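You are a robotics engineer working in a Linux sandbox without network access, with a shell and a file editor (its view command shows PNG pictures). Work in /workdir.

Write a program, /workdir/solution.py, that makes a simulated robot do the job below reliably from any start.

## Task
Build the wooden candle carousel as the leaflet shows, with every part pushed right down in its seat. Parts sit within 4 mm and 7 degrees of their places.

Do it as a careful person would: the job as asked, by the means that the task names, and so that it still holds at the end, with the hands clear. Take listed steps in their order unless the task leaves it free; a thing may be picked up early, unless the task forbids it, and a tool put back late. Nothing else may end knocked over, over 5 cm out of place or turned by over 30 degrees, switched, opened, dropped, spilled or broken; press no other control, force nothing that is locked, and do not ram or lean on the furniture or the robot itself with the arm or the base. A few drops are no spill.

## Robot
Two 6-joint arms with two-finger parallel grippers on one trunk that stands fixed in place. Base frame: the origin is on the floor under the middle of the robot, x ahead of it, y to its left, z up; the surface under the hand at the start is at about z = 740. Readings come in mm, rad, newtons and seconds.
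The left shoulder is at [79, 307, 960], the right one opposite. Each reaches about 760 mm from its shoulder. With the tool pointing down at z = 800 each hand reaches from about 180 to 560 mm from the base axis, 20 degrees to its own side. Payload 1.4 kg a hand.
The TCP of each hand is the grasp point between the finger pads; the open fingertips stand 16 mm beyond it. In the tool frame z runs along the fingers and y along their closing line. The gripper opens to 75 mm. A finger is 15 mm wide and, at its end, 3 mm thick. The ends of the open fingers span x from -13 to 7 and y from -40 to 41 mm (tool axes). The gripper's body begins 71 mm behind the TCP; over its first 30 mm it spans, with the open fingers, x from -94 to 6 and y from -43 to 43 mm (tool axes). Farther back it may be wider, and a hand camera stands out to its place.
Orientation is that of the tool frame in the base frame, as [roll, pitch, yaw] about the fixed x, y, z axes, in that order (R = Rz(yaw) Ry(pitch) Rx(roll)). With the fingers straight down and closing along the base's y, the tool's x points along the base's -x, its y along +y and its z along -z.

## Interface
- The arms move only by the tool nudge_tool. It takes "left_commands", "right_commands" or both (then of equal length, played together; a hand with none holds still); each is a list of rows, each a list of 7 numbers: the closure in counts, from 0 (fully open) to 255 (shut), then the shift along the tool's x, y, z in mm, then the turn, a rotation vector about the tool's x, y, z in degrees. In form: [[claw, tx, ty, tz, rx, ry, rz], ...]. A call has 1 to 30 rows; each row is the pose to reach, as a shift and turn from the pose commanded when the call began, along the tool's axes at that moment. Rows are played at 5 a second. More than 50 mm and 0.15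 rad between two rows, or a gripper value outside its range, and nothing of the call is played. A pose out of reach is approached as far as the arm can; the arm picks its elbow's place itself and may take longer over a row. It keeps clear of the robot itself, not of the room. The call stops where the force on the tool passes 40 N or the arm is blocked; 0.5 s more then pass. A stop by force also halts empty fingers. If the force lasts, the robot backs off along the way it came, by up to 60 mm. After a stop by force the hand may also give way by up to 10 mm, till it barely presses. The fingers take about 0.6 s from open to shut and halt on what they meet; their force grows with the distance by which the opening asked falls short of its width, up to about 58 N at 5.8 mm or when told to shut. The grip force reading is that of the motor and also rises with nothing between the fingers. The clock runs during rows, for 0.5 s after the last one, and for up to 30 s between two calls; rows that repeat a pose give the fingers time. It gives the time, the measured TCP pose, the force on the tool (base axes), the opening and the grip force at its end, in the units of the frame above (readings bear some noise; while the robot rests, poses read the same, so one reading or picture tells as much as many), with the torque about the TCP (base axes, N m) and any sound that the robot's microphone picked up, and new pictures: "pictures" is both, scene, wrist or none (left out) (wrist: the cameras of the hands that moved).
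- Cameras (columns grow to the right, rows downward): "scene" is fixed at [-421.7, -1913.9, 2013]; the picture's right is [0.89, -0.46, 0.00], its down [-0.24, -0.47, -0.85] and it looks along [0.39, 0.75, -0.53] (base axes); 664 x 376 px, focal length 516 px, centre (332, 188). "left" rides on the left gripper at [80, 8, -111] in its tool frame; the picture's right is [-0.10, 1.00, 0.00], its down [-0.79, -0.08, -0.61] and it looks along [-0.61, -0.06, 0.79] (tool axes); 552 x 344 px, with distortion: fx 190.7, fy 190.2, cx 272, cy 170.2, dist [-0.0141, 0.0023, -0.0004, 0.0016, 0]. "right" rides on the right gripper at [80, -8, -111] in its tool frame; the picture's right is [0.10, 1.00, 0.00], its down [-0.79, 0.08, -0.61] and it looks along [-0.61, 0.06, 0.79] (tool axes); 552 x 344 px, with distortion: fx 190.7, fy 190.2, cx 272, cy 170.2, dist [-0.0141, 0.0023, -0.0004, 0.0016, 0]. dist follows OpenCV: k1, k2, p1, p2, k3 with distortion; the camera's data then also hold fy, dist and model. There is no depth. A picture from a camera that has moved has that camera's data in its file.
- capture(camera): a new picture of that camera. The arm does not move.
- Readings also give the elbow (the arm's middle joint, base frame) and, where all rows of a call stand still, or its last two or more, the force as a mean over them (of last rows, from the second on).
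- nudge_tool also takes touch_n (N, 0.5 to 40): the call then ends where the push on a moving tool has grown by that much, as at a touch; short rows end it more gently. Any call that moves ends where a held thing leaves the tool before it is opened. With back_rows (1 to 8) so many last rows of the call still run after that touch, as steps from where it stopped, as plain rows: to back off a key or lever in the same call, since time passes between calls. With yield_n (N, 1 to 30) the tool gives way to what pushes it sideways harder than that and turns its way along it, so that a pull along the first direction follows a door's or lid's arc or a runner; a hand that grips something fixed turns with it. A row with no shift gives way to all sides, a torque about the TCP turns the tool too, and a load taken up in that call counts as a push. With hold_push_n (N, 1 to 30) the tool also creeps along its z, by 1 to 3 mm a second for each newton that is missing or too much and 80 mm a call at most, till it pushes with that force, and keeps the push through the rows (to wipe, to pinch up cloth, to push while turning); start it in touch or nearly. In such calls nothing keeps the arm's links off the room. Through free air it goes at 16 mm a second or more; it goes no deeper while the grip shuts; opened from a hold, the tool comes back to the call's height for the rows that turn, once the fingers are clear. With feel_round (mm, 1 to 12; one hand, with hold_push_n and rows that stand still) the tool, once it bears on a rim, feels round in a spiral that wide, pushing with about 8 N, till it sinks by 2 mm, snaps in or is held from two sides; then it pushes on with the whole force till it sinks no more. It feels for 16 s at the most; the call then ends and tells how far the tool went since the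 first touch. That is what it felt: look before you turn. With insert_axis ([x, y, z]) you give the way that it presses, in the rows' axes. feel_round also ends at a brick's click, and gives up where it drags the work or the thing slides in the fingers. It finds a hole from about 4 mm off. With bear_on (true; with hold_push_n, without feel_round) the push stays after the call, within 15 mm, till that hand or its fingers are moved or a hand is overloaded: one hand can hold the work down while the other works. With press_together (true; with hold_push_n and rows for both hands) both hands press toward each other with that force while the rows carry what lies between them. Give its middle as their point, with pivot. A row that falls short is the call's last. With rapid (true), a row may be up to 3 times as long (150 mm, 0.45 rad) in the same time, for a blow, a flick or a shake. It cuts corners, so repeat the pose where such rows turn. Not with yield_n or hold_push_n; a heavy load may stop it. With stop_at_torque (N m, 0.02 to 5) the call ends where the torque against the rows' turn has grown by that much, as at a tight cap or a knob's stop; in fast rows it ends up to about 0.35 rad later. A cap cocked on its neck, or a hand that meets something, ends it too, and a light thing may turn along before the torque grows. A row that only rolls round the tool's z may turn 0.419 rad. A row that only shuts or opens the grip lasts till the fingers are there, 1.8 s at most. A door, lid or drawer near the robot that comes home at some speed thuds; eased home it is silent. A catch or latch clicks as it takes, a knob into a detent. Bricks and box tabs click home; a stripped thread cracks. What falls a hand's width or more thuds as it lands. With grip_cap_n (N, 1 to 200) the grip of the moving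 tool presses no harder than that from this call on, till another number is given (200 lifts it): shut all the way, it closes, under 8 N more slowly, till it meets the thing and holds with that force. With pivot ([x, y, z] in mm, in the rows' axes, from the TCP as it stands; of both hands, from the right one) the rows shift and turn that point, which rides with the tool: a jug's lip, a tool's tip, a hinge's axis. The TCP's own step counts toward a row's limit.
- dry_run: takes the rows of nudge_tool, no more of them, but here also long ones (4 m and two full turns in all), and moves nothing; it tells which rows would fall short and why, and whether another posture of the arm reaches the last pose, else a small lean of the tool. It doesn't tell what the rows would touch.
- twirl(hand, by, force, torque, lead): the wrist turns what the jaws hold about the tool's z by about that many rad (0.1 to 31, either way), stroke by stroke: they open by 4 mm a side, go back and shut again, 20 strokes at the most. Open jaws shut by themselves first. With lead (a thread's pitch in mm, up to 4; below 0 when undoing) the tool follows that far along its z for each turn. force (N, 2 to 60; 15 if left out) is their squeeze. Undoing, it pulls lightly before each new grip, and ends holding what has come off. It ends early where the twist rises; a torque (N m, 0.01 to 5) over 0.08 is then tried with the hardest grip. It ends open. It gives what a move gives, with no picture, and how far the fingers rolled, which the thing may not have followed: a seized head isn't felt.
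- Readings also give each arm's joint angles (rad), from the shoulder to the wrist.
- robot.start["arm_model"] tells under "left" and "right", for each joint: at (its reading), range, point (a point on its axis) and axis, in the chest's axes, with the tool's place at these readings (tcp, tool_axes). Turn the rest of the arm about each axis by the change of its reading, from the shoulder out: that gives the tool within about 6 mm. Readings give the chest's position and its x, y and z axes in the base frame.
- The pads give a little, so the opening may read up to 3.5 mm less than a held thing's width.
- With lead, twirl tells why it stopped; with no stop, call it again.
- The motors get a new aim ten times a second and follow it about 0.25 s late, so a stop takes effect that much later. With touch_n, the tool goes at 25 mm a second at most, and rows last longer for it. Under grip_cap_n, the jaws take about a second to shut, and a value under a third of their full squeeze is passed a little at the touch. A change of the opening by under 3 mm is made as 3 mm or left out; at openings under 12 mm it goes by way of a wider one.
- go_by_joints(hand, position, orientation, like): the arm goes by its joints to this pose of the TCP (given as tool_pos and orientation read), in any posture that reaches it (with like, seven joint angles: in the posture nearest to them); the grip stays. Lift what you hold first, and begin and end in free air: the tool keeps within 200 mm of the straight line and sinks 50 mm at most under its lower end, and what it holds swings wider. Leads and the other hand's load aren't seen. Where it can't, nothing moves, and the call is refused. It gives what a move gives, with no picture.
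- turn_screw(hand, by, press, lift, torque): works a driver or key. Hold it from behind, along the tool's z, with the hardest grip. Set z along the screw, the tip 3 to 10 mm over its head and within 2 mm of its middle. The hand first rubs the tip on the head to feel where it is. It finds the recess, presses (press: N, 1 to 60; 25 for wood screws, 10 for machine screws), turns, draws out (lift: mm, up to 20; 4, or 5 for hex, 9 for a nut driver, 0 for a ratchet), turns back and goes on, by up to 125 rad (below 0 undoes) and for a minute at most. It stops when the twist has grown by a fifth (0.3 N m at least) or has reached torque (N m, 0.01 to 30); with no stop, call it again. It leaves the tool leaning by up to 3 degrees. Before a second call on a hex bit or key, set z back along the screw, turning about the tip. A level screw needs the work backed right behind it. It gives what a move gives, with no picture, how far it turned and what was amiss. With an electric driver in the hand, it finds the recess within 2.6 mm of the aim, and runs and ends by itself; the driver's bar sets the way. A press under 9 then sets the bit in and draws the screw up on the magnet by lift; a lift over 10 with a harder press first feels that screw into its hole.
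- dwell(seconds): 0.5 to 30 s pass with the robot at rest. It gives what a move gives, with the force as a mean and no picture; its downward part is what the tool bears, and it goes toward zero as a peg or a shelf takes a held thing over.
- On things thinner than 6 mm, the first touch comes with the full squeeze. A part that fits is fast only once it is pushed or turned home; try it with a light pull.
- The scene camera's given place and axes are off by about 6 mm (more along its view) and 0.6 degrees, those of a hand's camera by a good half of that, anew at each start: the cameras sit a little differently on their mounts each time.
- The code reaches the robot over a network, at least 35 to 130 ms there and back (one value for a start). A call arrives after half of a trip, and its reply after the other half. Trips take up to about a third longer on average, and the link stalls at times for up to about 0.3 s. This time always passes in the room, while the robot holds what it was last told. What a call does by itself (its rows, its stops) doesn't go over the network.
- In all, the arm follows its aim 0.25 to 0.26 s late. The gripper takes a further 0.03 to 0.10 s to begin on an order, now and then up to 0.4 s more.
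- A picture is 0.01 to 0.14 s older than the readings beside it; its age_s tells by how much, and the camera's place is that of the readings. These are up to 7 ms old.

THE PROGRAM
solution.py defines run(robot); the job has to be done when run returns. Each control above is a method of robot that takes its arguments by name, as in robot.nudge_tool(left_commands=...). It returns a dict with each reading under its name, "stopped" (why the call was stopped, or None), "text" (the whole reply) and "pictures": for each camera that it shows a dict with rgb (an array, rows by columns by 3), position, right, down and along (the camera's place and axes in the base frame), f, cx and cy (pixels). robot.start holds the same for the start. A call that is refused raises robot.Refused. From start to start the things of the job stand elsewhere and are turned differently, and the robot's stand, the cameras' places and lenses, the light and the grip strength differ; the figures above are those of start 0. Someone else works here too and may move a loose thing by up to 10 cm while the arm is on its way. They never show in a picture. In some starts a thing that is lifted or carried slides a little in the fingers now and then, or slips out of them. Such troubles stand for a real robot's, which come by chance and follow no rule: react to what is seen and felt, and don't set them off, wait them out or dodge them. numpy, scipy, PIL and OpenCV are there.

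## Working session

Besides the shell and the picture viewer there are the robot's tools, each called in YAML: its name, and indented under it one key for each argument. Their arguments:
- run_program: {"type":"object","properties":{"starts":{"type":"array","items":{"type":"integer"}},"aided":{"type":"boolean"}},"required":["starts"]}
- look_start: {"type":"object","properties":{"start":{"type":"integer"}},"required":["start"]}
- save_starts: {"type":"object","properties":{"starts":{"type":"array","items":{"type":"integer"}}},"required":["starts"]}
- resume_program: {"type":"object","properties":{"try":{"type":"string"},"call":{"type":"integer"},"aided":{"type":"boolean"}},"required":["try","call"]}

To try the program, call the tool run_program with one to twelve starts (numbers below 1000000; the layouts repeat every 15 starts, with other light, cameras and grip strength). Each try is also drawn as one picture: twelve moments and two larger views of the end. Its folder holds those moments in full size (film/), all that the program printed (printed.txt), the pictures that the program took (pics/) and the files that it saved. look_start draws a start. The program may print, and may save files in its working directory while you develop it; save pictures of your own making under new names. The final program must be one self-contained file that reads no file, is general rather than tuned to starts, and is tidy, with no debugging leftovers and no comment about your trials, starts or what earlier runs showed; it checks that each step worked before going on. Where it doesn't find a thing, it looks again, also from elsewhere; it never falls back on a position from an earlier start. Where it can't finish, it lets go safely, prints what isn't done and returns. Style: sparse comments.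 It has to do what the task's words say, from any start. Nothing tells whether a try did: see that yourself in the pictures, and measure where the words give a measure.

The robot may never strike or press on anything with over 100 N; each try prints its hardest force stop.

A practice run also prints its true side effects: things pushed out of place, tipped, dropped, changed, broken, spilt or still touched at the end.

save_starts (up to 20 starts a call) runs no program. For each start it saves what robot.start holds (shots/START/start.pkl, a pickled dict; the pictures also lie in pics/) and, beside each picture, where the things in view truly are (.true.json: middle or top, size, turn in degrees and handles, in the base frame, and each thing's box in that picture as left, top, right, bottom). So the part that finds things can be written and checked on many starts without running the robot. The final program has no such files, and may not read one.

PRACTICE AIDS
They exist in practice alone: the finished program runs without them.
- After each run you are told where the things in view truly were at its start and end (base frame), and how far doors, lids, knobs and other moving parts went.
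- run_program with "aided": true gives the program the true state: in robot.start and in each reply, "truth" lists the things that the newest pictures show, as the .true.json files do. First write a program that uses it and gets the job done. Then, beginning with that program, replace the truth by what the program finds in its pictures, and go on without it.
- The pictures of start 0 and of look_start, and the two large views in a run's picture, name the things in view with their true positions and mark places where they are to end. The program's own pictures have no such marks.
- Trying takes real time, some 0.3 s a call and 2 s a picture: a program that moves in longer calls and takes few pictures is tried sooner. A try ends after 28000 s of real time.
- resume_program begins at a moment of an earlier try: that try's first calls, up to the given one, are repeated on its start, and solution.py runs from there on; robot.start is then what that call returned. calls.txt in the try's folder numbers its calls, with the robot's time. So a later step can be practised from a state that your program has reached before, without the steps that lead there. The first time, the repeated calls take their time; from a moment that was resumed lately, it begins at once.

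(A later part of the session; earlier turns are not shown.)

```bash
cd /workdir && cat src/20_view.py src/30_calib.py src/35_fit.py src/40_world.py
```

```text
# ---------------------------------------------------------------- pictures

def ramp(x, low, high):
    return np.clip((x - low) / (high - low), 0, 1)


def sample(image, uv, how=cv2.INTER_LINEAR):
    shape = uv.shape[:-1]
    flat = uv.reshape(-1, 2).astype(np.float32)
    grid = np.resize(flat, (len(flat) // 512 + 1, 512, 2))
    out = cv2.remap(image, grid, None, how, borderMode=cv2.BORDER_REPLICATE)
    return out.reshape((-1,) + image.shape[2:])[:len(flat)].reshape(shape + image.shape[2:])


class View:
    """A hand camera's picture with the arm's state."""

    def __init__(self, picture, chain, q, play, opening):
        self.chain, self.q, self.play, self.opening = chain, q, play, opening
        self.rgb = np.asarray(picture["rgb"])
        self.lens = np.array([picture["f"], picture.get("fy", picture["f"]), picture["cx"], picture["cy"]])
        self.dist = np.array(picture.get("dist", np.zeros(5)), float)
        self.maps = {}
        self.rest = chain.error[REST].copy()
        self.update()

    def update(self):
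        e = self.chain.error.copy()
        e[REST] = self.rest
        self.hand = self.chain.hand(self.q, self.play, e)
        self.camera = self.hand @ self.chain.mount()
        self.eye = self.camera[:3, 3]
        self.focal, self.centre = self.lens[:2] * (1 + e[LENS][0]), self.lens[2:] + e[LENS][1:]

    def jacobian(self):
        """The camera's shift, turn and lens by the arm's errors."""
        return np.r_[self.chain.error_jacobian(self.q, self.play, True), np.eye(ERRORS)[LENS]]

    def project(self, P):
        X = (P - self.eye) @ self.camera[:3, :3]
        z = np.maximum(X[..., 2], 1e-3)
        x, y = np.clip(X[..., 0] / z, -9, 9), np.clip(X[..., 1] / z, -9, 9)
        k1, k2, p1, p2 = self.dist[:4]
        r2 = np.minimum(x * x + y * y, 6)
        g = 1 + r2 * (k1 + r2 * k2)
        return np.stack([x * g + 2 * p1 * x * y + p2 * (r2 + 2 * x * x),
                         y * g + 2 * p2 * x * y + p1 * (r2 + 2 * y * y)], -1) * self.focal + self.centre

    def rays(self, uv):
        flat = ((np.asarray(uv, float) - self.centre) / self.focal).reshape(-1, 1, 2)
        xy = cv2.undistortPoints(flat, np.eye(3), self.dist).reshape(-1, 2)
        return unit(np.c_[xy, np.ones(len(xy))]) @ self.camera[:3, :3].T

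    def on_plane(self, uv, z):
        d = self.rays(uv)
        return self.eye + d * ((z - self.eye[2]) / np.minimum(d[:, 2], -0.02))[:, None]

    def inside(self, uv, margin=2):
        size = np.array(self.rgb.shape[1::-1]) - 1
        return ((uv > margin) & (uv < size - margin)).all(-1)

    def slopes(self, P, normal):
        """How the picture of P moves along normal with P, and with the camera's shift, turn and lens."""
        uv = self.project(P)
        g = np.stack([((self.project(P + 0.01 * e) - uv) * normal).sum(-1) / 0.01 for e in np.eye(3)], -1)
        return g, np.c_[-g, np.cross(g, P - self.eye), ((uv - self.centre) * normal).sum(-1), normal]

    def hand_bodies(self):
        return hand_bodies(self.hand, self.opening)[:3]

    def clear_of_hand(self):
        uv = np.stack(np.meshgrid(np.arange(0, self.rgb.shape[1], 4), np.arange(0, self.rgb.shape[0], 4)), -1)
        hidden = hides(self.hand_bodies(), self.eye, self.eye + 300 * self.rays(uv.reshape(-1, 2)), 3)
        mask = cv2.resize((~hidden).reshape(uv.shape[:2]).astype(np.uint8), self.rgb.shape[1::-1])
        return cv2.erode(mask, np.ones((11, 11)))

    def colours(self):
        """How much each pixel looks like wood, red, green, white and bare table."""
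        image = cv2.GaussianBlur(self.rgb.astype(np.float32), (0, 0), 0.7)
        uv = np.stack(np.meshgrid(np.arange(4, image.shape[1], 8), np.arange(4, image.shape[0], 8)), -1)
        ground, seen = self.on_plane(uv.reshape(-1, 2), TABLE), sample(image, uv)
        plain = (abs(ground[:, 0] - 430) < 330) & ~hides(self.hand_bodies(), self.eye, ground, 3)
        tint = np.ptp(seen, axis=2) / (seen.mean(2) + 10) + ~plain.reshape(uv.shape[:2])
        plain = tint <= np.clip(np.quantile(tint[tint < 1], 0.6) if (tint < 1).any() else 0, 0.1, 0.2)
        table = np.clip(np.median(seen[plain], 0), 30, 170) if plain.any() else np.full(3, 90)
        level = shine = seen.mean(2) / table.mean()
        for limit in (9, 1.35, 1.2, 1.15, 1.15):
            weight = (plain & (level < limit * shine)).astype(np.float32)
            shine = ((cv2.GaussianBlur(level * weight, (0, 0), 5) + 0.01) / (cv2.GaussianBlur(weight, (0, 0), 5) + 0.01))
        r, g, b = np.moveaxis((image + 6) / (table + 6), -1, 0)
        light = (r + g + b) / 3
        red = ramp((r - 2 * g + b) / light, 0.25, 0.6) * ramp((r - g) / light, 0.25, 0.5)
        green = ramp((g - np.maximum(r, b)) / light, 0.06, 0.2)
        bright = ramp(light / cv2.resize(np.clip(shine, 0.9, 1.9), light.shape[::-1]), 1.35, 1.7)
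        bright = np.maximum(bright, ramp(image.min(2), 215, 245))
        warm = ramp((r - b) / light, 0.1, 0.26)
        wood = np.maximum(warm * (1 - red) * (1 - green) * ramp((g - b) / light, -0.02, 0.06), bright * 0.8)
        white = bright * (1 - ramp((r - b) / light, 0.2, 0.4))
        bare = (1 - ramp(np.maximum(abs(r - b), abs(g - (r + b) / 2)) / light, 0.08, 0.22)) * (1 - bright)
        return (np.dstack([wood, red, green, white, bare]) * 255).astype(np.uint8)

    def edge_map(self, blur):
        """Strength and doubled direction of the edges, as two numbers a pixel."""
        if blur not in self.maps:
            self.maps[blur] = cv2.GaussianBlur(self.edges(), (0, 0), blur) * np.hypot(1, 0.7 * blur)
        return self.maps[blur]

    def edges(self):
        image = cv2.GaussianBlur(self.rgb.astype(np.float32), (0, 0), 0.6)
        gx, gy = (cv2.Scharr(image, -1, *d) / 32 for d in ((1, 0), (0, 1)))
        xx, yy, xy = (gx * gx).sum(2), (gy * gy).sum(2), (gx * gy).sum(2)
        return np.dstack([xx - yy, 2 * xy]) / (xx + yy + (0.1 * image.mean(2) + 6) ** 2)[..., None]

# ---------------------------------------------------------------- calibration

def features(view):
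    """SIFT features of the picture and of its view from above: pixels, descriptors, is it bare table."""
    grey = np.log(view.rgb.mean(2, dtype=np.float32) + 8)
    free = view.clear_of_hand()
    smooth = cv2.GaussianBlur(view.rgb.astype(np.float32), (0, 0), 1.5)
    tint = (smooth.max(2) - smooth.min(2)) / (smooth.max(2) + 10)
    bare = cv2.erode((tint < 0.2).astype(np.uint8), np.ones((15, 15)))
    ground = np.stack(np.meshgrid(np.arange(120, 900, 1.3), np.arange(-480, 480, 1.3) + view.eye[1], TABLE), -1)[:, :, 0]
    upright = np.stack(np.meshgrid(np.arange(0, grey.shape[1] - 1, 0.6), np.arange(0, grey.shape[0] - 1, 0.6)), -1)
    found = []
    for grid in (upright, view.project(ground)):
        grid = grid.astype(np.float32)
        image = sample(grey, grid)
        detail = cv2.GaussianBlur(image, (0, 0), 1.0) - cv2.GaussianBlur(image, (0, 0), 10)
        detail /= np.sqrt(cv2.GaussianBlur(detail ** 2, (0, 0), 10) + 0.02 ** 2)
        mask = sample(free, grid) * view.inside(grid, 5)
        keys, marks = cv2.SIFT_create(1500, contrastThreshold=0.03).detectAndCompute(
            np.clip(128 + 50 * detail, 0, 255).astype(np.uint8), mask.astype(np.uint8))
        if len(keys) < 5:
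            found.append(None)
            continue
        uv = sample(grid, np.array([k.pt for k in keys]) - 0.25).astype(float)
        found.append((uv, np.sqrt(marks / marks.sum(1, keepdims=True)), sample(bare, uv) > 0))
    return found


def matches(views):
    found = [features(v) for v in views]
    pairs = []
    for i, j in itertools.combinations(range(len(views)), 2):
        rows = []
        for a, b in zip(found[i], found[j]):
            if a and b:
                alike = a[1] @ b[1].T
                best, each = alike.argmax(1), np.arange(len(alike))
                mutual, first = alike.argmax(0)[best] == each, 1 - alike[each, best]
                alike[each, best] = 0
                k = np.nonzero(mutual & (first < 0.6 * (1 - alike.max(1))))[0]
                rows.append(np.c_[a[0][k], b[0][best[k]], a[2][k] & b[2][best[k]]])
        if rows and sum(map(len, rows)) >= 12:
            pairs.append((i, j, np.concatenate(rows)))
    return pairs


def pair_terms(a, b, rows, scale):
    """Robust normal equations that two views' common points give for the two cameras."""
    da, db, gap = a.rays(rows[:, :2]), b.rays(rows[:, 2:4]), b.eye - a.eye
    c = (da * db).sum(1)
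    sa = np.clip((da @ gap - c * (db @ gap)) / np.maximum(1 - c * c, 1e-4), 100, 1200)
    sb = np.clip((c * (da @ gap) - db @ gap) / np.maximum(1 - c * c, 1e-4), 100, 1200)
    P = (a.eye + da * sa[:, None] + b.eye + db * sb[:, None]) / 2
    by_point, by_camera, r = np.zeros((len(P), 4, 3)), np.zeros((len(P), 4, 18)), np.zeros((len(P), 4))
    for k, v in enumerate((a, b)):
        r[:, 2 * k:2 * k + 2] = v.project(P) - rows[:, 2 * k:2 * k + 2]
        for m in range(2):
            by_point[:, 2 * k + m], by_camera[:, 2 * k + m, 9 * k:9 * k + 9] = v.slopes(P, np.eye(2)[[m] * len(P)])
    U, S, Vt = np.linalg.svd(by_point)
    across = U[:, :, 3]
    upward = np.einsum("nik,nk->ni", U[:, :, :3], Vt[:, :, 2] / np.maximum(S, 1e-4))
    spread = norm(upward)
    miss = (across * r).sum(1)
    high = (P[:, 2] - TABLE - (upward * r).sum(1)) / spread
    weight = (1 + (miss / scale) ** 2) ** -2 * (sa > 100) * (sb > 100)
    flat = weight * (1 + (high / scale) ** 2) ** -2 * rows[:, 4] * (P[:, 0] < 680) * (abs(P[:, 2] - TABLE) < 40 * scale)
    J = np.r_[np.einsum("ni,nij->nj", across, by_camera), -np.einsum("ni,nij->nj", upward / spread[:, None], by_camera)]
    w = np.r_[weight, flat] / 0.6 ** 2
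    return J.T @ (J * w[:, None]), J.T @ (w * np.r_[miss, high]), weight.sum(), flat.sum()


def calibrate(chains, views):
    """Fits both arms' errors to the points that the views have in common. Gives their covariance."""
    pairs = matches(views)
    n = 2 * ERRORS + 6 * len(views)
    prior = np.r_[ERROR_SPREAD, ERROR_SPREAD, np.tile(ERROR_SPREAD[REST], len(views))] ** -2.0
    for scale in (40, 25, 16, 10, 6, 4, 3, 2, 1.5, 1.2, 1.2, 1.2):
        H, g, M = np.zeros((9 * len(views),) * 2), np.zeros(9 * len(views)), np.zeros((9 * len(views), n))
        agreed = np.zeros((len(views), 2))
        for i, j, rows in pairs:
            k = np.r_[9 * i:9 * i + 9, 9 * j:9 * j + 9]
            Hk, gk, *counts = pair_terms(views[i], views[j], rows, scale)
            H[np.ix_(k, k)] += Hk
            g[k] += gk
            agreed[[i, j]] += counts
        for i, v in enumerate(views):
            J, first = v.jacobian(), SIDES.index(v.chain.side) * ERRORS
            M[9 * i:9 * i + 9, first:first + REST.start] = J[:, :REST.start]
            M[9 * i:9 * i + 9, 2 * ERRORS + 6 * i:2 * ERRORS + 6 * i + 6] = J[:, REST]
        now = np.concatenate([c.error - ERROR_MEAN for c in chains] + [v.rest for v in views])
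        unit_scale = prior ** -0.5
        covariance = np.linalg.inv((M * unit_scale).T @ H @ (M * unit_scale) + np.eye(n)) * np.outer(unit_scale, unit_scale)
        step = -covariance @ (M.T @ g + prior * now)
        for chain, d in zip(chains, step[:2 * ERRORS].reshape(2, -1)):
            chain.error += d
        for v, d in zip(views, step[2 * ERRORS:].reshape(-1, 6)):
            v.rest += d
            v.update()
    return covariance[:2 * ERRORS, :2 * ERRORS], agreed



# ---------------------------------------------------------------- fitting shapes to pictures

STEPS = np.arange(-5, 5.1, 0.5)
PICTURE_SPREAD = np.array([0.15, 0.15, 0.3])  # px: shift and swelling of one thing in one picture


class Outline:
    """The edges of a placed shape that a view shows, with the picture's edges near them."""

    def __init__(self, view, shape, T, others, spacing=2.5):
        eye = apply(inv(T), view.eye)
        rows = shape.outline(eye)
        P = apply(T, rows[:, :3])
        uv = view.project(P)
        along, out = (view.project(P + 0.1 * rows[:, k:k + 3] @ T[:3, :3].T) - uv for k in (3, 6))
        normal = unit(along[:, ::-1] * [1, -1])
        normal *= np.where((normal * out).sum(1) < 0, -1, 1)[:, None]
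        k = np.nonzero(view.inside(uv, 5))[0]
        k = k[~shape.hides(eye, rows[k, :3])]
        k = k[np.unique(np.floor(np.c_[uv[k] / spacing, normal[k] * 1.4 + 0.5]) @ [1, 1e3, 1e6, 1e7], return_index=True)[1]]
        k = k[~hides(others, view.eye, P[k], 0.7) & ~hides(view.hand_bodies(), view.eye, P[k], 1.2)]
        self.view, self.P, self.uv, self.normal = view, P[k], uv[k], normal[k]
        self.colour, self.kind = rows[k, 9].astype(int), rows[k, 10].astype(int)

    def measure(self):
        """Finds, along each normal, where the picture's edges lie and how well they suit."""
        grid = self.uv[:, None] + STEPS[:, None] * self.normal[:, None]
        along = 0.7 * self.normal[:, None, ::-1] * [1, -1]
        image = self.view.rgb.astype(np.float32)
        profile = sum(sample(image, grid + s * along, cv2.INTER_CUBIC) for s in (-1, 0, 1)) / 3
        change = profile[:, 2:] - profile[:, :-2]
        steep = norm(change)
        before, here, after = steep[:, :-2], steep[:, 1:-1], steep[:, 2:]
        self.places = STEPS[2:-2] + 0.25 * (after - before) / np.maximum(2 * here - before - after, 1e-6)
        self.merit = ((here > before) & (here >= after)) * here ** 2 / (here ** 2 + (0.08 * profile[:, 2:-2].mean(2) + 5) ** 2)
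        inner = sample(self.view.colours, grid[:, 2:-2] - 1.5 * self.normal[:, None]) / 255
        own = np.take_along_axis(inner, self.colour[:, None, None], 2)[..., 0]
        darker = change[:, 1:-1].sum(2) < 0
        kind = self.kind[:, None]
        self.merit *= (0.25 + 0.75 * own) * np.where(kind == 1, darker, np.where(kind == 2, 0.5, 1))

    def nearest(self, shift, scale):
        weight = self.merit * (1 + ((self.places - shift[:, None]) / scale) ** 2) ** -2
        best, each = weight.argmax(1), np.arange(len(weight))
        return self.places[each, best], weight[each, best]


def align(shapes, expected, guesses, views, others, spread, rounds=2):
    """Fits the shapes' places and the cameras to the edges, from the guesses on.

    spread is the covariance of the shapes' twists (6 each) and the cameras' (9 each). Gives the
    places, the normal equations of these unknowns and, for each shape and view, how many edge
    points were looked for and how many found.
    """
    n, places = len(spread), list(guesses)
    change = np.zeros(n)
    for turn_ in range(rounds):
        terms = []
        for (i, shape), (j, view) in itertools.product(enumerate(shapes), enumerate(views)):
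            around = others + [body for k, body in enumerate(zip(shapes, places)) if k != i]
            o = Outline(view, shape, places[i], around)
            if len(o.P) < 6:
                continue
            o.measure()
            g, by_camera = view.slopes(o.P, o.normal)
            J = np.c_[g, np.cross(o.P - places[i][:3, 3], g), by_camera, o.normal, o.kind != 2]
            change[6 * i:6 * i + 6] = offset(places[i], expected[i])
            columns = np.r_[6 * i + np.arange(6), 6 * len(shapes) + 9 * j + np.arange(9)]
            terms.append((i, j, o, J, columns, J[:, :6] @ change[6 * i:6 * i + 6], np.zeros(3)))
        for scale in (3, 2.2, 1.6, 1.2, 1, 0.9)[3 * bool(turn_):]:
            H, g, seen = np.zeros((n, n)), np.zeros(n), np.zeros((len(shapes), len(views), 2))
            for i, j, o, J, columns, made, blur in terms:
                place, weight = o.nearest(J @ np.r_[change[columns], blur] - made, scale)
                seen[i, j] = (o.kind < 2).sum(), weight[o.kind < 2].sum()
                weight = weight / 0.5 ** 2
                Hk, gk = J.T @ (J * weight[:, None]), J.T @ (weight * (place + made))
                loose = np.linalg.inv(Hk[15:, 15:] + np.diag(PICTURE_SPREAD ** -2))
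                blur[:] = loose @ (gk[15:] - Hk[15:, :15] @ change[columns])
                H[np.ix_(columns, columns)] += Hk[:15, :15] - Hk[:15, 15:] @ loose @ Hk[15:, :15]
                g[columns] += gk[:15] - Hk[:15, 15:] @ loose @ gk[15:]
            change = spread @ np.linalg.solve(np.eye(n) + H @ spread, g)
        places = [moved(T, change[6 * i:6 * i + 6]) for i, T in enumerate(expected)]
    return places, H, g, seen


def likeness(outlines, T, trials, blur):
    """How well the pictures suit each of the trial places, for outlines that were drawn at T."""
    total, count = np.zeros(len(trials)), 1e-3
    for o in outlines:
        uv = o.view.project(apply(trials @ inv(T), o.P))
        nx, ny = o.normal.T
        edge = sample(o.view.edge_map(blur), uv)
        edge = np.maximum(edge[..., 0] * (nx * nx - ny * ny) + edge[..., 1] * 2 * nx * ny, 0)
        inner = sample(o.view.colours, uv - 1.3 * o.normal) / 255
        own = np.take_along_axis(inner, o.colour[None, :, None], 2)[..., 0]
        total += ((edge * (0.4 + 0.6 * own) + 0.25 * (own - inner[..., 4])) * (o.kind < 2)).sum(1)
        count += (o.kind < 2).sum()
    return total / count

# ---------------------------------------------------------------- what is where

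ON_TABLE = np.array([4, 4, 0.3, 0.002, 0.002, 0.08])
PICTURE_AGE = np.array([0.05] * 3 + [3e-4] * 3 + [1e-4, 0.03, 0.03])


def carried(by):
    """The twist of a point that lies at this offset from the origin of a twisted body."""
    return np.block([[np.eye(3), -skew(by)], [np.zeros((3, 3)), np.eye(3)]])


class Thing:
    """A part and its place in its holder: the table (None), a hand or another thing."""

    def __init__(self, part, local, holder, first):
        self.part, self.local, self.holder, self.columns = part, local, holder, slice(first, first + 6)
        self.seat = None

    @property
    def place(self):
        return self.local if self.holder is None else self.holder.place @ self.local

    @property
    def body(self):
        return self.part, self.place

    @property
    def middle(self):
        return apply(self.place, self.part.middle)

    def rides_on(self, other):
        return self is other or self.holder is other or (isinstance(self.holder, Thing) and self.holder.rides_on(other))


class World:
    """A Kalman filter over both arms' errors and the places of all things."""

    def __init__(self, arms, covariance):
        self.arms, self.P, self.things = arms, covariance, []
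        self.postures = [arm.q for arm in arms]
        self.clutter = np.zeros((0, 3))

    def add(self, part, local, spread, holder=None):
        self.things.append(Thing(part, local, holder, len(self.P)))
        self.P = np.pad(self.P, (0, 6))
        self.loosen(self.things[-1], spread)
        return self.things[-1]

    def all(self, part):
        return [t for t in self.things if t.part is part]

    def bodies(self, but=()):
        return [t.body for t in self.things if t not in but]

    def loosen(self, thing, spread, about=None):
        """Lets the thing have shifted and turned by so much, along its holder's axes."""
        A = carried(np.zeros(3) if about is None else -thing.local[:3, :3] @ about) * spread
        self.P[thing.columns, thing.columns] += A @ A.T

    def put(self, thing, local, spread, holder=None):
        thing.local, thing.holder = local, holder
        self.P[thing.columns], self.P[:, thing.columns] = 0, 0
        self.loosen(thing, spread)

    def refresh(self):
        """What was left over of an arm's errors fades as its posture changes."""
        for k, arm in enumerate(self.arms):
            change = norm(arm.q - self.postures[k])
            if change > 0.002:
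                kept, rows = 0.92 * np.exp(-(change / 0.4) ** 2), np.arange(REST.start, REST.stop) + k * ERRORS
                arm.error[REST] *= kept
                self.P[rows] *= kept
                self.P[:, rows] *= kept
                self.P[rows, rows] += (1 - kept ** 2) * ERROR_SPREAD[REST] ** 2
                self.postures[k] = arm.q

    def jacobian(self, node):
        J = np.zeros((6, len(self.P)))
        if isinstance(node, Thing):
            outer = np.eye(4) if node.holder is None else node.holder.place
            J = carried(outer[:3, :3] @ node.local[:3, 3]) @ self.jacobian(node.holder)
            J[:, node.columns] += np.kron(np.eye(2), outer[:3, :3])
        elif node is not None:
            J[:, self.arms.index(node) * ERRORS + np.arange(ERRORS)] = node.error_jacobian(node.q, node.play, False)
        return J

    def relative(self, thing, holder):
        """The thing's place in the holder's frame, and its Jacobian."""
        outer = np.eye(4) if holder is None else holder.place
        J = self.jacobian(thing) - carried(thing.place[:3, 3] - outer[:3, 3]) @ self.jacobian(holder)
        return inv(outer) @ thing.place, np.kron(np.eye(2), outer[:3, :3].T) @ J

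    def doubt(self, thing, holder=None, at=np.zeros(3)):
        """Standard deviations of a point of the thing and of its turn, in the holder's frame."""
        self.refresh()
        local, J = self.relative(thing, holder)
        J = carried(local[:3, :3] @ at) @ J
        return np.sqrt(np.maximum(np.diag(J @ self.P @ J.T), 0))

    def hand_over(self, thing, holder):
        self.refresh()
        thing.local, J = self.relative(thing, holder)
        thing.holder = holder
        self.P[thing.columns] = J @ self.P
        self.P[:, thing.columns] = self.P @ J.T

    def update(self, M, H, g, noise=0):
        """Takes in normal equations about M times the state."""
        PM = self.P @ M.T
        gain = np.linalg.solve((np.eye(len(M)) + H @ (M @ PM + noise)).T, PM.T).T
        step = gain @ g
        self.P -= gain @ H @ PM.T
        self.P = (self.P + self.P.T) / 2
        for k, arm in enumerate(self.arms):
            arm.error += step[k * ERRORS:(k + 1) * ERRORS]
        for thing in self.things:
            thing.local = moved(thing.local, step[thing.columns])

    def pin(self, thing, holder, local, spread):
        """Takes in that the thing lies at this place in the holder's frame."""
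        self.refresh()
        now, J = self.relative(thing, holder)
        weights = np.asarray(spread, float) ** -2
        self.update(J, np.diag(weights), weights * offset(local, now))

    def fit(self, things, views, guesses=None):
        """Fits things to views without taking the result in."""
        self.refresh()
        rows, noise = [self.jacobian(t) for t in things], np.zeros((6 * len(things) + 9 * len(views),) * 2)
        for j, view in enumerate(views):
            current = norm(view.q - view.chain.q) < 0.002
            if current:
                view.rest = view.chain.error[REST].copy()
            view.update()
            J, k = view.jacobian(), slice(6 * len(things) + 9 * j, 6 * len(things) + 9 * j + 9)
            noise[k, k] = np.diag(PICTURE_AGE ** 2)
            if not current:
                noise[k, k] += (J[:, REST] * ERROR_SPREAD[REST] ** 2) @ J[:, REST].T
                J[:, REST] = 0
            first = self.arms.index(view.chain) * ERRORS
            rows.append(np.pad(J, ((0, 0), (first, len(self.P) - first - ERRORS))))
        M, expected = np.concatenate(rows), [t.place for t in things]
        places, H, g, seen = align([t.part for t in things], expected, guesses or expected, views,
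                                   self.bodies(things), M @ self.P @ M.T + noise)
        return places, seen, (M, H, g, noise)
```

```bash
cd /workdir && cat src/45_room.py src/50_grasps.py src/55_plan.py dev/vis.py dev/ld.py dev/fake.py dev/fake2.py dev/truths.py dev/sh.py
```

```text
# ---------------------------------------------------------------- free room

def ball(centre, radius):
    return Round([(0.6 * radius, -radius), (radius, -0.4 * radius), (radius, 0.4 * radius), (0.6 * radius, radius)]).corners + centre


BODY = Shape([box((-95, 6.5), (-43, 43), (-92, -62)), box((-97, -60), (-25, 25), (-111, -90)),
              Round([(30, -205), (30, -90)], at=(-45, 0)), box((-20, 70), (-12, 12), (-129, -119)), Block(CAMERA.corners[:8])])
BODY_TIPS = np.concatenate([CAMERA.corners[:8], PALM.corners[:8], ring(30, 20) * 30 + [-45, 0, -205]])
FINGERTIPS = np.array([(6.5, 0, 16), (-5, 0, 16), (-13, 0, 2), (-32, 0, -18)])
CHEST = Shape([box((-60, 160), (-440, 440), (700, 872)), box((-60, 30), (-70, 70), (872, 1400))]
              + [Round([(58, 872), (58, 990), (30, 1025)], at=(60, y)) for y in (-300, 300)])


def links(arm, Q):
    """The arm between its elbow and its hand as rods: two ends and a radius."""
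    P, axes, T = arm.frames(Q)
    across = axes[..., 3, :] * 15
    return [(P[..., 2, :], P[..., 3, :], 45), (P[..., 3, :] - across, P[..., 3, :] + across, 42),
            (P[..., 3, :], apply(T, arm.wrist) + axes[..., 4, :] * -65, 38)]


def arm_cloud(arm):
    rods = links(arm, arm.q) + [(*arm.frames(arm.q)[0][1:3], 50)]
    cloud = [ball(p, r)[::5] for a, b, r in rods for p in between(a, b, 25)]
    return np.concatenate(cloud + [apply(T, thinned(shape.surface, 8)) for shape, T in hand_bodies(arm.place, arm.opening)])


def near_box(P, corners, margin):
    return P[((P > corners.min(0) - margin) & (P < corners.max(0) + margin)).all(1)]


def least_gap(shape, T, P, opening=None):
    """For each place of the shape, the least gap to the points. With opening, of a pair of fingers."""
    least = np.full(len(T), FAR)
    P = near_box(P, T[:, :3, 3], norm(shape.middle) + shape.radius + FAR + OPEN / 2) if len(T) else P
    for k in range(0, len(T), 16):
        some = T[k:k + 16]
        centres = apply(some, shape.middle * [1, opening is None, 1])
        half = 0 if opening is None else np.broadcast_to(opening, len(T))[k:k + 16, None] / 2
        near = near_box(P, centres, shape.radius + FAR + np.max(half))
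        if len(near):
            back = inv(some).astype(np.float32)
            X = near @ back[:, :3, :3].swapaxes(1, 2) + back[:, None, :3, 3]
            if opening is not None:
                X[..., 1] = abs(X[..., 1]) - half
            least[k:k + 16] = shape.gap(X).min(1)
    return least


class Room:
    """What an arm has to keep clear of, as points."""

    def __init__(self, world, arm, but=(), extra=(), spacing=2.5, alone=False):
        self.arm = arm
        bodies = [t.body for t in world.things if t not in but and t.holder is not arm] + list(extra)
        self.points = np.concatenate([apply(T, coarse(shape, spacing)) for shape, T in bodies]
                                     + [world.clutter] + [arm_cloud(arm.other)] * (not alone)).astype(np.float32)
        self.tall = cKDTree(thinned(self.points[self.points[:, 2] > TABLE + 15], 12))

    def around(self, centre, radius):
        nearby = copy.copy(self)
        nearby.points = self.points[norm(self.points - centre) < radius]
        return nearby

    def fingertips(self, T, opening):
        """How high the fingers stay over the table."""
        return T[:, 2, 3] + (T[:, 2, :3] @ FINGERTIPS.T).min(-1) - abs(T[:, 2, 1]) * (opening / 2 + 3) - TABLE

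    def fingers(self, T, opening, table=True):
        return np.minimum(least_gap(FINGER, T, self.points, opening), self.fingertips(T, opening) if table else FAR)

    def body(self, T):
        tips = apply(T, BODY_TIPS)
        return np.min([least_gap(BODY, T, self.points), tips[..., 2].min(-1) - TABLE, CHEST.distance(tips).min(-1)], 0)

    def links(self, Q):
        rods = links(self.arm, Q)
        P = [(a + t * (b - a), r) for (a, b, r), count in zip(rods, (7, 2, 3)) for t in np.linspace(0, 1, count)]
        P, radius = np.array([p for p, _ in P]), np.array([r for _, r in P])[:, None]
        gaps = np.minimum(self.tall.query(P, distance_upper_bound=45 + FAR)[0], P[..., 2] - TABLE)
        gaps[-3:] = np.minimum(gaps[-3:], CHEST.distance(P[-3:]))
        return (gaps - radius).min(0)

    def load(self, part, T):
        return np.minimum(least_gap(part, T, self.points), apply(T, part.corners)[..., 2].min(-1) - TABLE)

    def gaps(self, Q, opening, held=None):
        """The least gap of the arm, its hand and what it holds, at each of these motor angles."""
        T = self.arm.hand(Q)
        gaps = [self.fingers(T, opening), self.body(T), self.links(Q)]
        return np.min(gaps + ([self.load(held.part, T @ held.local)] if held else []), 0)

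    def way(self, start, goal, opening, held, rng, margin=22):
        """Corners of a free way between two postures. Near its ends it may be as tight as they are."""
        arm, ends = self.arm, np.array([start, goal])
        tight, spots = self.gaps(ends, opening, held), arm.fk(ends)

        def free(a, b):
            Q = np.linspace(a, b, int(abs(b - a).max() / 0.03) + 2)
            for some in (Q[3::6], Q):
                if len(some):
                    T = arm.fk(some)
                    away = norm(offset(T[:, None], spots) * [1, 1, 1, 100, 100, 100])
                    need = np.minimum((np.minimum(tight - 2, 6) + 0.12 * away).min(1), margin)
                    if (T[:, 2, 3] > 1200).any() or (self.gaps(some, opening, held) < need).any():
                        return False
            return True

        if free(start, goal):
            return [start, goal]
        trees = [[start]], [[goal]]
        for k in range(160):
            grown, other = trees[k % 2], trees[1 - k % 2]
            chain = grown[rng.integers(len(grown)) if k > 12 else 0]
            far = arm.fk(chain[-1] + rng.uniform(0, 0.1 + 0.6 * (k > 5)) * (other[0][0] - chain[-1]))
            inward = unit((arm.points[0] - far[:3, 3]) * [1, 1, 0])
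            far = moved(far, np.r_[UP * rng.uniform(30, 200) + inward * rng.uniform(0, 120) * (k % 4 > 1), 0, 0, 0]
                        + rng.normal(size=6) * [1, 1, 0, 0.01, 0.01, 0.01] * min(k, 40))
            q, room = arm.ik(far)
            if room < 0.05 or not free(chain[-1], q):
                continue
            grown.append(chain + [q])
            for rest in sorted(other, key=lambda c: norm(c[-1] - q) + norm(np.diff(c, axis=0)).sum())[:3]:
                if free(q, rest[-1]):
                    corners = grown[-1] + rest[::-1]
                    return shortened(corners[::-1] if k % 2 else corners, free)
        return None


def shortened(corners, free):
    k = 1
    while k < len(corners) - 1:
        if free(corners[k - 1], corners[k + 1]):
            del corners[k]
        else:
            k += 1
    return corners


@functools.cache
def coarse(shape, spacing):
    return thinned(shape.surface, spacing * (1.6 if shape.radius > 95 else 1))

# ---------------------------------------------------------------- grasps

BACK = pose([0, 0, -35])
ALL_ROUND = np.arange(0, 360, 7.5)


def pinches(centres, closings, depths, cost=0.0, tilts=ALL_ROUND):
    """Tool poses with the pads at these depths on the centres, and their costs."""
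    y = unit(closings)
    z = unit(np.cross(y, np.where(abs(y[:, 2:]) > 0.9, EX, UP)))
    frames = pose(R=np.stack([np.cross(y, z), y, z], -1))[:, None] @ turn(EY, (90 - np.array(tilts)) * DEG)
    G = np.array([pose(c) @ frames @ pose([(d - 8) / -6, 0, -d]) for d in depths for c in centres]).reshape(-1, 4, 4)
    return G, np.repeat(cost + 0.012 * np.maximum(np.array(depths) - 4, 0) ** 2, len(G) // len(depths))


def about(axis, first, rolls, leans=(0,)):
    """Both senses of the directions that first takes when it leans toward axis and rolls about it."""
    near = np.concatenate([rotation(np.outer(rolls, axis) * DEG) @ (first * np.cos(a * DEG) + axis * np.sin(a * DEG))
                           for a in leans])
    return np.r_[near, -near]


def rod(heights, depths, cost=0.0, leans=(0,), tilts=ALL_ROUND):
    return pinches(np.outer(heights, UP), about(UP, EY, range(0, 180, 15), leans), depths, cost, tilts)


def bar(xs, z, closings, depths, cost=0.0):
    return pinches([(x, 0, z) for x in xs], closings, depths, cost)


def grasp_families(part):
    """The grasps that are fit for seating the part, and those that will only carry it."""
    square, askew = np.array([EY, -EY]), (-14, 14)
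    if part is CROSSBAR:
        return ([bar((-58, -46, -34, -22, 22, 34, 46, 58), 8, square, (8, 10, 12))],
                [bar((-58, -30, 30, 58), 7, about(EX, EY, range(-20, 21, 10), (-12, 0, 12)), (7, 9, 11, 13), 1)])
    if part is VANE:
        return ([bar((4, 10), 8, square, (8, 10, 12)), bar([17], 7, square, (6, 10), 0.6)],
                [bar((10, 20), 6.35, about(EX, EY, range(0, 180, 15), (-15, 0, 15)), (4, 9, 12), 1),
                 bar([60], 7.35, about(EX, BLADE[:3, 1], [0], (-10, 0, 10)), (12, 14), 3),
                 bar((60, 76), 7.35, about(EX, BLADE[:3, 2], [0]), (4, 10), 2)])
    if part is HUB:
        return [rod((22, 24), (10, 12))], [rod([33.4], (4, 10), 1, (-25, 0, 25)), rod([7.5], (9, 12), 1)]
    if part is TURNTABLE:
        return [rod((19, 21, 23), (8, 10, 12), tilts=(55.5, 57, 58.5, 60))], [rod((19, 22), (8, 11))]
    if part is TREE:
        return [rod([29.5], (5, 9)), rod([44.5], (5, 9), 0.7)], [rod([28.5], (6, 11), 1.5, askew)]
    if part is BASE:
        return [rod([29], (9, 11))], []
    heights = {SPINDLE: (110, 130, 150), PILLAR: (62, 78, 94), CANDLE: (38, 46, 54)}[part]
    return [rod(heights, (1, 7, 13))], [rod([part.middle[2]], (7, 13), 1.5, askew)]


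def opening_for(width):
    return np.minimum(width + 18, OPEN)


def cheapest(cost, count, scatter=1.0):
    k = np.nonzero(np.isfinite(cost))[0]
    return k[np.argsort(cost[k] + scatter * RANDOM.normal(size=len(k)))[:count]]


def penalty(x, least, ample):
    return np.where(x < least, np.inf, 2 * (np.maximum(ample - x, 0) / (ample - least)) ** 2)


def stretch(arm, T, least):
    """What it would cost the arm to reach T, were there nothing but the table."""
    cost = np.full(T.shape[:-2], np.inf)
    k = (norm(T[..., :2, 3] - arm.points[0, :2]) < 790) & (T[..., 2, 2] < 0.3)
    k[k] = (T[k][:, 2, :3] @ BODY_TIPS.T).min(-1) + T[k][:, 2, 3] > TABLE + 5
    k[k] = arm.ik(T[k])[1] > least - 0.15
    q, slack = arm.solve(T[k])
    cost[k] = penalty(slack, least, 0.3) + 0.5 * (q[:, 4] - np.pi / 2) ** 2 + 0.15 * q[:, 5] ** 2
    return cost


def crowding(room, T, opening, lift):
    """What it costs to be at T between the things in the room, to back off from there and to rise by lift."""
    cost = np.where(room.fingertips(T, opening) < 1, np.inf, 0)
    for poses in (T, T @ BACK, shifted(T, UP * lift)):
        k = np.isfinite(cost)
        q, slack = room.arm.solve(poses[k])
        tight = penalty(room.fingers(poses[k], opening[k], False), 1, 6)
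        tight += penalty(np.minimum(room.body(poses[k]), room.links(q)), 5, 20)
        cost[k] = np.where(slack < 0.02, np.inf, np.maximum(cost[k], tight))
    return cost


@functools.cache
class Grasps:
    """All grasps of a part, as tool poses in its frame."""

    def __init__(self, part):
        exact, rough = grasp_families(part)
        self.part = part
        self.poses, self.cost = (np.concatenate(c) for c in zip(*exact, *rough))
        self.exact = np.arange(len(self.cost)) < sum(len(cost) for _, cost in exact)
        self.width = np.full(len(self.cost), np.nan)

    def squeeze(self, k):
        """Centres the jaws on the part, measures their width and rules out grasps that bear badly."""
        points = np.r_[self.part.surface, self.part.edges[:, :3]].astype(np.float32)
        k = k[np.isnan(self.width[k])]
        for some in np.array_split(np.sort(k), len(k) // 64 + 1) if len(k) else ():
            G = self.poses[some]
            x, y, z = np.moveaxis(apply(inv(G), near_box(points, G[:, :3, 3], 60)), -1, 0)
            outside = np.max([x - 6.5, z - 16, 0.8 * (np.minimum(-5 + 0.57 * (z - 16), -13 + 0.95 * (z - 2)) - x)], 0)
            firm, touched = (np.stack([np.where(on_pad, s * y, -99).max(1) for s in (1, -1)], -1)
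                             for on_pad in ((outside < -2) & (z > -18), outside < 1.2))
            G, width = G @ pose(np.outer(firm @ [0.5, -0.5], EY)), firm.sum(1)
            good = ((touched - firm).max(1) < 1.8) & (width > 2) & (width < OPEN - 10)
            good &= least_gap(BODY, G, coarse(self.part, 5)) > 6
            for depth in (0, -12, -24):
                good[good] = least_gap(FINGER, G[good] @ pose([0, 0, depth]), coarse(self.part, 2.5),
                                       opening_for(width[good])) > 2.5
            self.poses[some], self.width[some], self.cost[some] = G, width, np.where(good, self.cost[some], np.inf)

    def at(self, room, place, exact, lift):
        """The grasps with which the arm can take the part from this place, and their costs."""
        T = place @ self.poses
        cost = np.where((self.exact | (not exact)) & (room.fingertips(T, 20) > 0), self.cost, np.inf)
        cost[np.isfinite(cost)] += stretch(room.arm, T[np.isfinite(cost)], 0.03)
        k = cheapest(cost, 1500, 1.5)
        self.squeeze(k)
        k = k[np.isfinite(self.cost[k])][:700]
        cost = cost[k] + crowding(room.around(place[:3, 3], 380), place @ self.poses[k], opening_for(self.width[k]), lift)
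        return k[np.isfinite(cost)], cost[np.isfinite(cost)]

    def pairs(self, room, k, cost, goals, goal_cost, lift, least):
        """The costs of bringing the part to each goal with each of these grasps."""
        T = goals @ self.poses[k, None]
        rough = (cost[:, None] + goal_cost + stretch(room.arm, T, least)).ravel()
        total, tried = np.full(len(rough), np.inf), cheapest(rough, 4000, 1.2)
        for some in np.split(tried, range(800, len(tried), 800)):
            some = some[np.argsort(some % len(goals))]
            total[some] = rough[some] + crowding(room, T.reshape(-1, 4, 4)[some], opening_for(self.width[k[some // len(goals)]]), lift)
            if np.isfinite(total).sum() > 60:
                break
        return total.reshape(len(k), len(goals))

# ---------------------------------------------------------------- plans

def resting(part, up, above=0.0):
    """The part on the table, with this one of its directions upward."""
    up = unit(up)
    T = pose(R=rotation(unit(np.cross(up, UP)) * np.arccos(up[2]))) @ pose(-part.middle)
    return shifted(T, UP * (TABLE + above - apply(T, part.corners)[:, 2].min()))


ON_BLADE, ON_SIDE = np.array([-0.21, -0.49, 0.845]), np.array([0.131, -0.988, 0.081])
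LYING = {TREE: (1, 0, 0.1), CANDLE: EX, PILLAR: EX, SPINDLE: (1, 0, 0.035)}


def put_downs(part):
    """Ways to set a part on the table: as it is let go, as it comes to lie, and a cost."""
    if part is VANE:
        lies = resting(part, ON_BLADE)
        return [(resting(part, ON_BLADE + t * (ON_SIDE - ON_BLADE), 8 * t), lies, 2 * t) for t in (0, 0.35, 0.6)]
    ways = [(UP, 0)] * (part not in (PILLAR, SPINDLE)) + [(LYING.get(part), 1)] * (part in LYING)
    return [(resting(part, up), resting(part, up), cost) for up, cost in ways]


class Plan:
    """One arm takes a thing with one grasp to one of some goals."""

    def __init__(self, arm=None, grasps=None, k=None, goal=None, index=None, cost=np.inf):
        self.arm, self.goal, self.index, self.cost = arm, goal, index, cost
        if arm:
            self.k, self.grasp, self.width = k, grasps.poses[k], grasps.width[k]


def carry_plan(rooms, part, place, goals, goal_cost, exact, rise, lift):
    """The best way to bring the part from its place to one of the goals in one go."""
    grasps, best = Grasps(part), Plan()
    for room in rooms:
        if not (norm(goals[:, :2, 3] - room.arm.points[0, :2]) < 760).any():
            continue
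        k, cost = grasps.at(room, place, exact, rise)
        cost = cost + (seating_cost(part, grasps.poses[k]) if exact else 0)
        some = cheapest(cost, max(40000 // len(goals), 60), 1.5)
        total = grasps.pairs(room, k[some], cost[some], goals, goal_cost, lift, 0.1 if exact else 0.04)
        if total.size and total.min() < best.cost:
            i, j = np.unravel_index(total.argmin(), total.shape)
            best = Plan(room.arm, grasps, k[some[i]], goals[j], j, total.min())
    return best


def seating_cost(part, G):
    """The hand's camera should see the end that goes in, and the grip should be near it."""
    tip = apply(inv(G), TIPS.get(part, np.zeros(3)))
    sight = np.arctan2(80 - tip[:, 0], 111 + tip[:, 2]) / DEG
    tilt = np.arctan2(-G[:, 2, 0], -G[:, 2, 2]) / DEG
    return 3 * ramp(-sight, -6, 2) + 0.012 * norm(tip) + ramp(abs(tilt - 42), 12, 45) * 2


TIPS = {VANE: np.array([0, 0, -14.0])}


def seating_grasps(room, part, goals, goal_cost, lift):
    """Some of the best grasps with which the arm could seat the part, and their costs."""
    grasps = Grasps(part)
    cost = np.where(grasps.exact, grasps.cost + seating_cost(part, grasps.poses), np.inf)
    k = cheapest(cost, 700, 2)
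    grasps.squeeze(k)
    k = k[np.isfinite(grasps.cost[k])][:max(40000 // len(goals), 60)]
    cost = grasps.pairs(room, k, cost[k], goals, goal_cost, lift, 0.1).min(1)
    best = cheapest(cost, 50)
    return k[best], cost[best]


def free_spots(room, part, count):
    """Random places on the table where the part would lie clear of all things: as let go, as lying, cost."""
    ways = put_downs(part)
    way = RANDOM.integers(len(ways), size=count)
    spot = pose(np.c_[RANDOM.uniform(230, 620, count), RANDOM.uniform(-640, 640, count), np.zeros(count)])
    spot = spot[np.argsort(spot[:, 1, 3])] @ turn(UP, RANDOM.uniform(0, 2 * np.pi, count))
    let_go, lying, cost = (np.array(c)[way] for c in zip(*ways))
    raised = room.around(np.array([430, 0, TABLE]), 900)
    raised.points = thinned(raised.points[raised.points[:, 2] < TABLE + 200] * [1, 1, 0], 6) + UP * (TABLE + 8)
    cost = cost + penalty(least_gap(part, spot @ lying, raised.points), 12, FAR)
    k = np.isfinite(cost)
    return (spot @ let_go)[k], (spot @ lying)[k], cost[k]


def fetch_plan(rooms, part, place, goals, goal_cost, rise, lift):
    """The best way to set the part down where a grasp that can seat it will be at hand."""
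    grasps = Grasps(part)
    let_go, lying, cost = free_spots(rooms[0], part, 3000)
    onward = np.full(len(cost), 25.0)
    for room in rooms:
        k, seating = seating_grasps(room, part, goals, goal_cost, lift)
        if len(k):
            T = lying[:, None] @ grasps.poses[k]
            total = seating + stretch(room.arm, T, 0.1)
            tried = np.argsort(total, 1)[:, :3]
            good = cheapest(np.take_along_axis(total, tried, 1)[:, -1], 400)
            for j in tried.T:
                good = np.sort(good)
                more = crowding(room, T[good, j[good]], opening_for(grasps.width[k[j[good]]]), 30)
                onward[good] = np.minimum(onward[good], total[good, j[good]] + more)
            onward = np.minimum(onward, 12 + abs(norm(lying[:, :2, 3] - room.arm.points[0, :2]) - 340) / 25)
    cost = cost + onward + norm(lying[:, :3, 3] - place[:3, 3]) / 400
    best = np.union1d(cheapest(cost, 250), cheapest(cost, 150, 8))
    plan = carry_plan(rooms, part, place, let_go[best], cost[best], False, rise, 30)
    plan.lying = lying[best[plan.index]] if plan.arm else None
    return plan
exec(open('/workdir/dev/ld.py').read())
from scipy.spatial import cKDTree
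def overlay(v,bodies,others=(),s=4,pad=14,size=400):
    O=[Outline(v,sh,T,list(others)+[b for b in bodies if b[1] is not T],1.5) for sh,T in bodies]; uv=np.concatenate([o.uv for o in O]); kind=np.concatenate([o.kind for o in O])
    if len(uv)<3: return np.zeros((10,10,3),np.uint8)
    a=np.maximum(uv.min(0)-pad,0).astype(int); b=(uv.max(0)+pad).astype(int); crop=v.rgb[a[1]:b[1],a[0]:b[0],::-1]; s=size/max(crop.shape[:2])
    im=cv2.resize(crop,None,fx=s,fy=s,interpolation=cv2.INTER_CUBIC)
    for p,k in zip(((uv-a+.5)*s-.5),kind): cv2.circle(im,tuple(np.round(p).astype(int)),1,[(255,0,0),(0,255,0),(255,0,255)][k],-1)
    return im[::-1,::-1].copy()
rng=np.random.default_rng(0)
def seek(shape,T,views,sig,others=(),n=400,its=(4,4,2.5,2.5,1.5,1.5,.8,.8)):
    sig=np.array(sig,float); Cv=np.diag(sig**2)
    for blur in its:
        O=[o for o in (Outline(v,shape,T,list(others),5) for v in views) if len(o.P)]
        d=rng.multivariate_normal(np.zeros(6),Cv,n); d[0]=0
        s=likeness(O,T,moved(T,d),blur); k=np.argsort(-s)[:n//16]; T=moved(T,d[k[:6]].mean(0)); Cv=np.cov(d[k].T)*.8+Cv*.1
    return T,s.max()
import sys,pickle,glob,time,os
for f in sorted(glob.glob('/workdir/src/*.py')): exec(compile(open(f).read(),f,'exec'))
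np.set_printoptions(suppress=True,linewidth=200,precision=1)
def oldviews(run,C=None):
    st,L=pickle.load(open(f'/workdir/runs/{run}/log.pkl','rb'))
    C=C or {s:Chain(st,s) for s in SIDES}; W=[]
    for side,p,R,r,*tag in L:
        for cam,pic in r['pictures'].items():
            if cam=='scene': continue
            c=C[cam]; q=c.motor_angles(r); play=np.tanh((q-c.ik(pose(p,R))[0])/0.002) if cam==side else 0*q
            v=View(pic,c,q,play,r[cam+'_grip_width']); v.tag=tag[0] if tag else ''; v.truth=r.get('truth'); W.append(v)
    return st,C,W
def showerr(C):
    for s,c in C.items():
        e=c.error; print(s,'zero',e[ZERO]*1e3,'sag',e[SAG]*1e3,'play',e[PLAY]*1e3,'load',e[LOAD]*1e3,'\n   stand',e[STAND]*[1,1,1,1e3,1e3,1e3],'link',e[LINK]*1e3,'mount',e[MOUNT]*[1,1,1,1e3,1e3,1e3],'lens',e[LENS]*[1e3,1,1])
# kinematic stand-in, to catch python errors in dev scripts
import sys,pickle,numpy as np,os
from scipy.spatial.transform import Rotation as Ro
exec(open('/workdir/dev/ld.py').read())
class Fake:
    class Refused(Exception): pass
    def __init__(s,n):
        s.start=pickle.load(open(f'/workdir/shots/{n%15}/start.pkl','rb')); s.C={k:Chain(s.start,k) for k in SIDES}
        s.T={k:s.C[k].fk(s.C[k].motor_angles(s.start)) for k in SIDES}; s.t=0; s.w={k:75. for k in SIDES}
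        sys.path.insert(0,'/workdir/dev'); from truths import truths; s.start['truth']=truths(n)
    def out(s):
        r=dict(s.start); r['time']=s.t; r['stopped']=None
        for k in SIDES:
            r[k+'_tool_pos']=s.T[k][:3,3]; r[k+'_orientation']=Ro.from_matrix(s.T[k][:3,:3]).as_euler('xyz'); r[k+'_joint angles']=np.insert(s.C[k].ik(s.T[k])[0],2,0); r[k+'_grip_width']=s.w[k]; r[k+'_mean force']=[0,0,0]
        return r
    def nudge_tool(s,left_commands=None,right_commands=None,**k):
        for side,rows in (('left',left_commands),('right',right_commands)):
            if rows is None: continue
            a=np.array(rows); assert len(a)<=30 and a.shape[1]==7
            d=np.diff(np.r_[np.zeros((1,6)),a[:,1:]],axis=0); assert norm(d[:,:3]).max()<50 and norm(d[:,3:]).max()*DEG<0.15,d
            s.T[side]=s.T[side]@pose(a[-1,1:4],rotation(a[-1,4:]*DEG)); s.w[side]=75*(1-a[-1,0]/255); n=len(a)
        s.t+=0.2*n+0.6; return s.out()
    def capture(s,camera): s.t+=1; return dict(pictures=s.start['pictures'])
    def dry_run(s,**k): return {}
    def dwell(s,seconds): s.t+=seconds; return s.out()
    def go_by_joints(s,hand,position,orientation,**k): s.T[hand]=pose(position,Ro.from_euler('xyz',orientation).as_matrix()); return s.out()
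import runpy
os.makedirs('/tmp/fake',exist_ok=True); os.chdir('/tmp/fake')
F=Fake(int(sys.argv[1])); runpy.run_path('/workdir/solution.py')['run'](F); print('ok, time',F.t)
# kinematic dry run of a resumed dev script: fake2.py w.pkl
import sys; name=sys.argv[1]; sys.argv[1]='7'; src=open('/workdir/dev/fake.py').read()
exec(src.replace("F=Fake(int(sys.argv[1]));","""F=Fake(7); D=pickle.load(open(name,'rb'))
for k,d in zip(SIDES,D['arms']): F.T[k]=F.C[k].fk(d['aim'])
F.start=F.out()
"""+"pass;"))
import pickle,json,glob,sys
def truths(s):
    T={}
    for f in glob.glob(f'/workdir/shots/{s%15}/pics/*.true.json'):
        d=json.load(open(f))
        if isinstance(d,dict): d=[x for v in d.values() if isinstance(v,list) for x in v if isinstance(x,dict)]
        for t in d: T[(t['name'],tuple(t['centre']))]=t
    return sorted(T.values(),key=lambda t:t['name'])
if __name__=='__main__':
    for s in sys.argv[1:]:
        print(s)
        for t in truths(int(s)): print('  ',t['name'],t['centre'],t['size'],t['yaw'],t['tilt'],t['foot_top_z'])
import sys,cv2,numpy as np,glob
# sh.py height cols files: sheet of pictures of any size -> v/a.png
H,cols=int(sys.argv[1]),int(sys.argv[2]); ims=[]
for f in sys.argv[3:]:
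    im=cv2.imread(f)
    if '/pics/' in f and 'scene' not in f: im=im[::-1,::-1]
    s=H/im.shape[0] if im.shape[1]<1.8*im.shape[0] else 1.8*H/im.shape[1]; im=cv2.resize(im,None,fx=s,fy=s,interpolation=cv2.INTER_CUBIC if s>1 else cv2.INTER_AREA); im=np.pad(im,((0,H+3-im.shape[0]),(0,3),(0,0)))
    cv2.putText(im,f.split('/')[-1][:-4],(3,14),0,.5,(0,0,255),1); ims.append(im)
R=[np.hstack(ims[i:i+cols]) for i in range(0,len(ims),cols)]; W=max(r.shape[1] for r in R)
cv2.imwrite('/workdir/v/a.png',np.vstack([np.pad(r,((0,0),(0,W-r.shape[1]),(0,0))) for r in R]))
```

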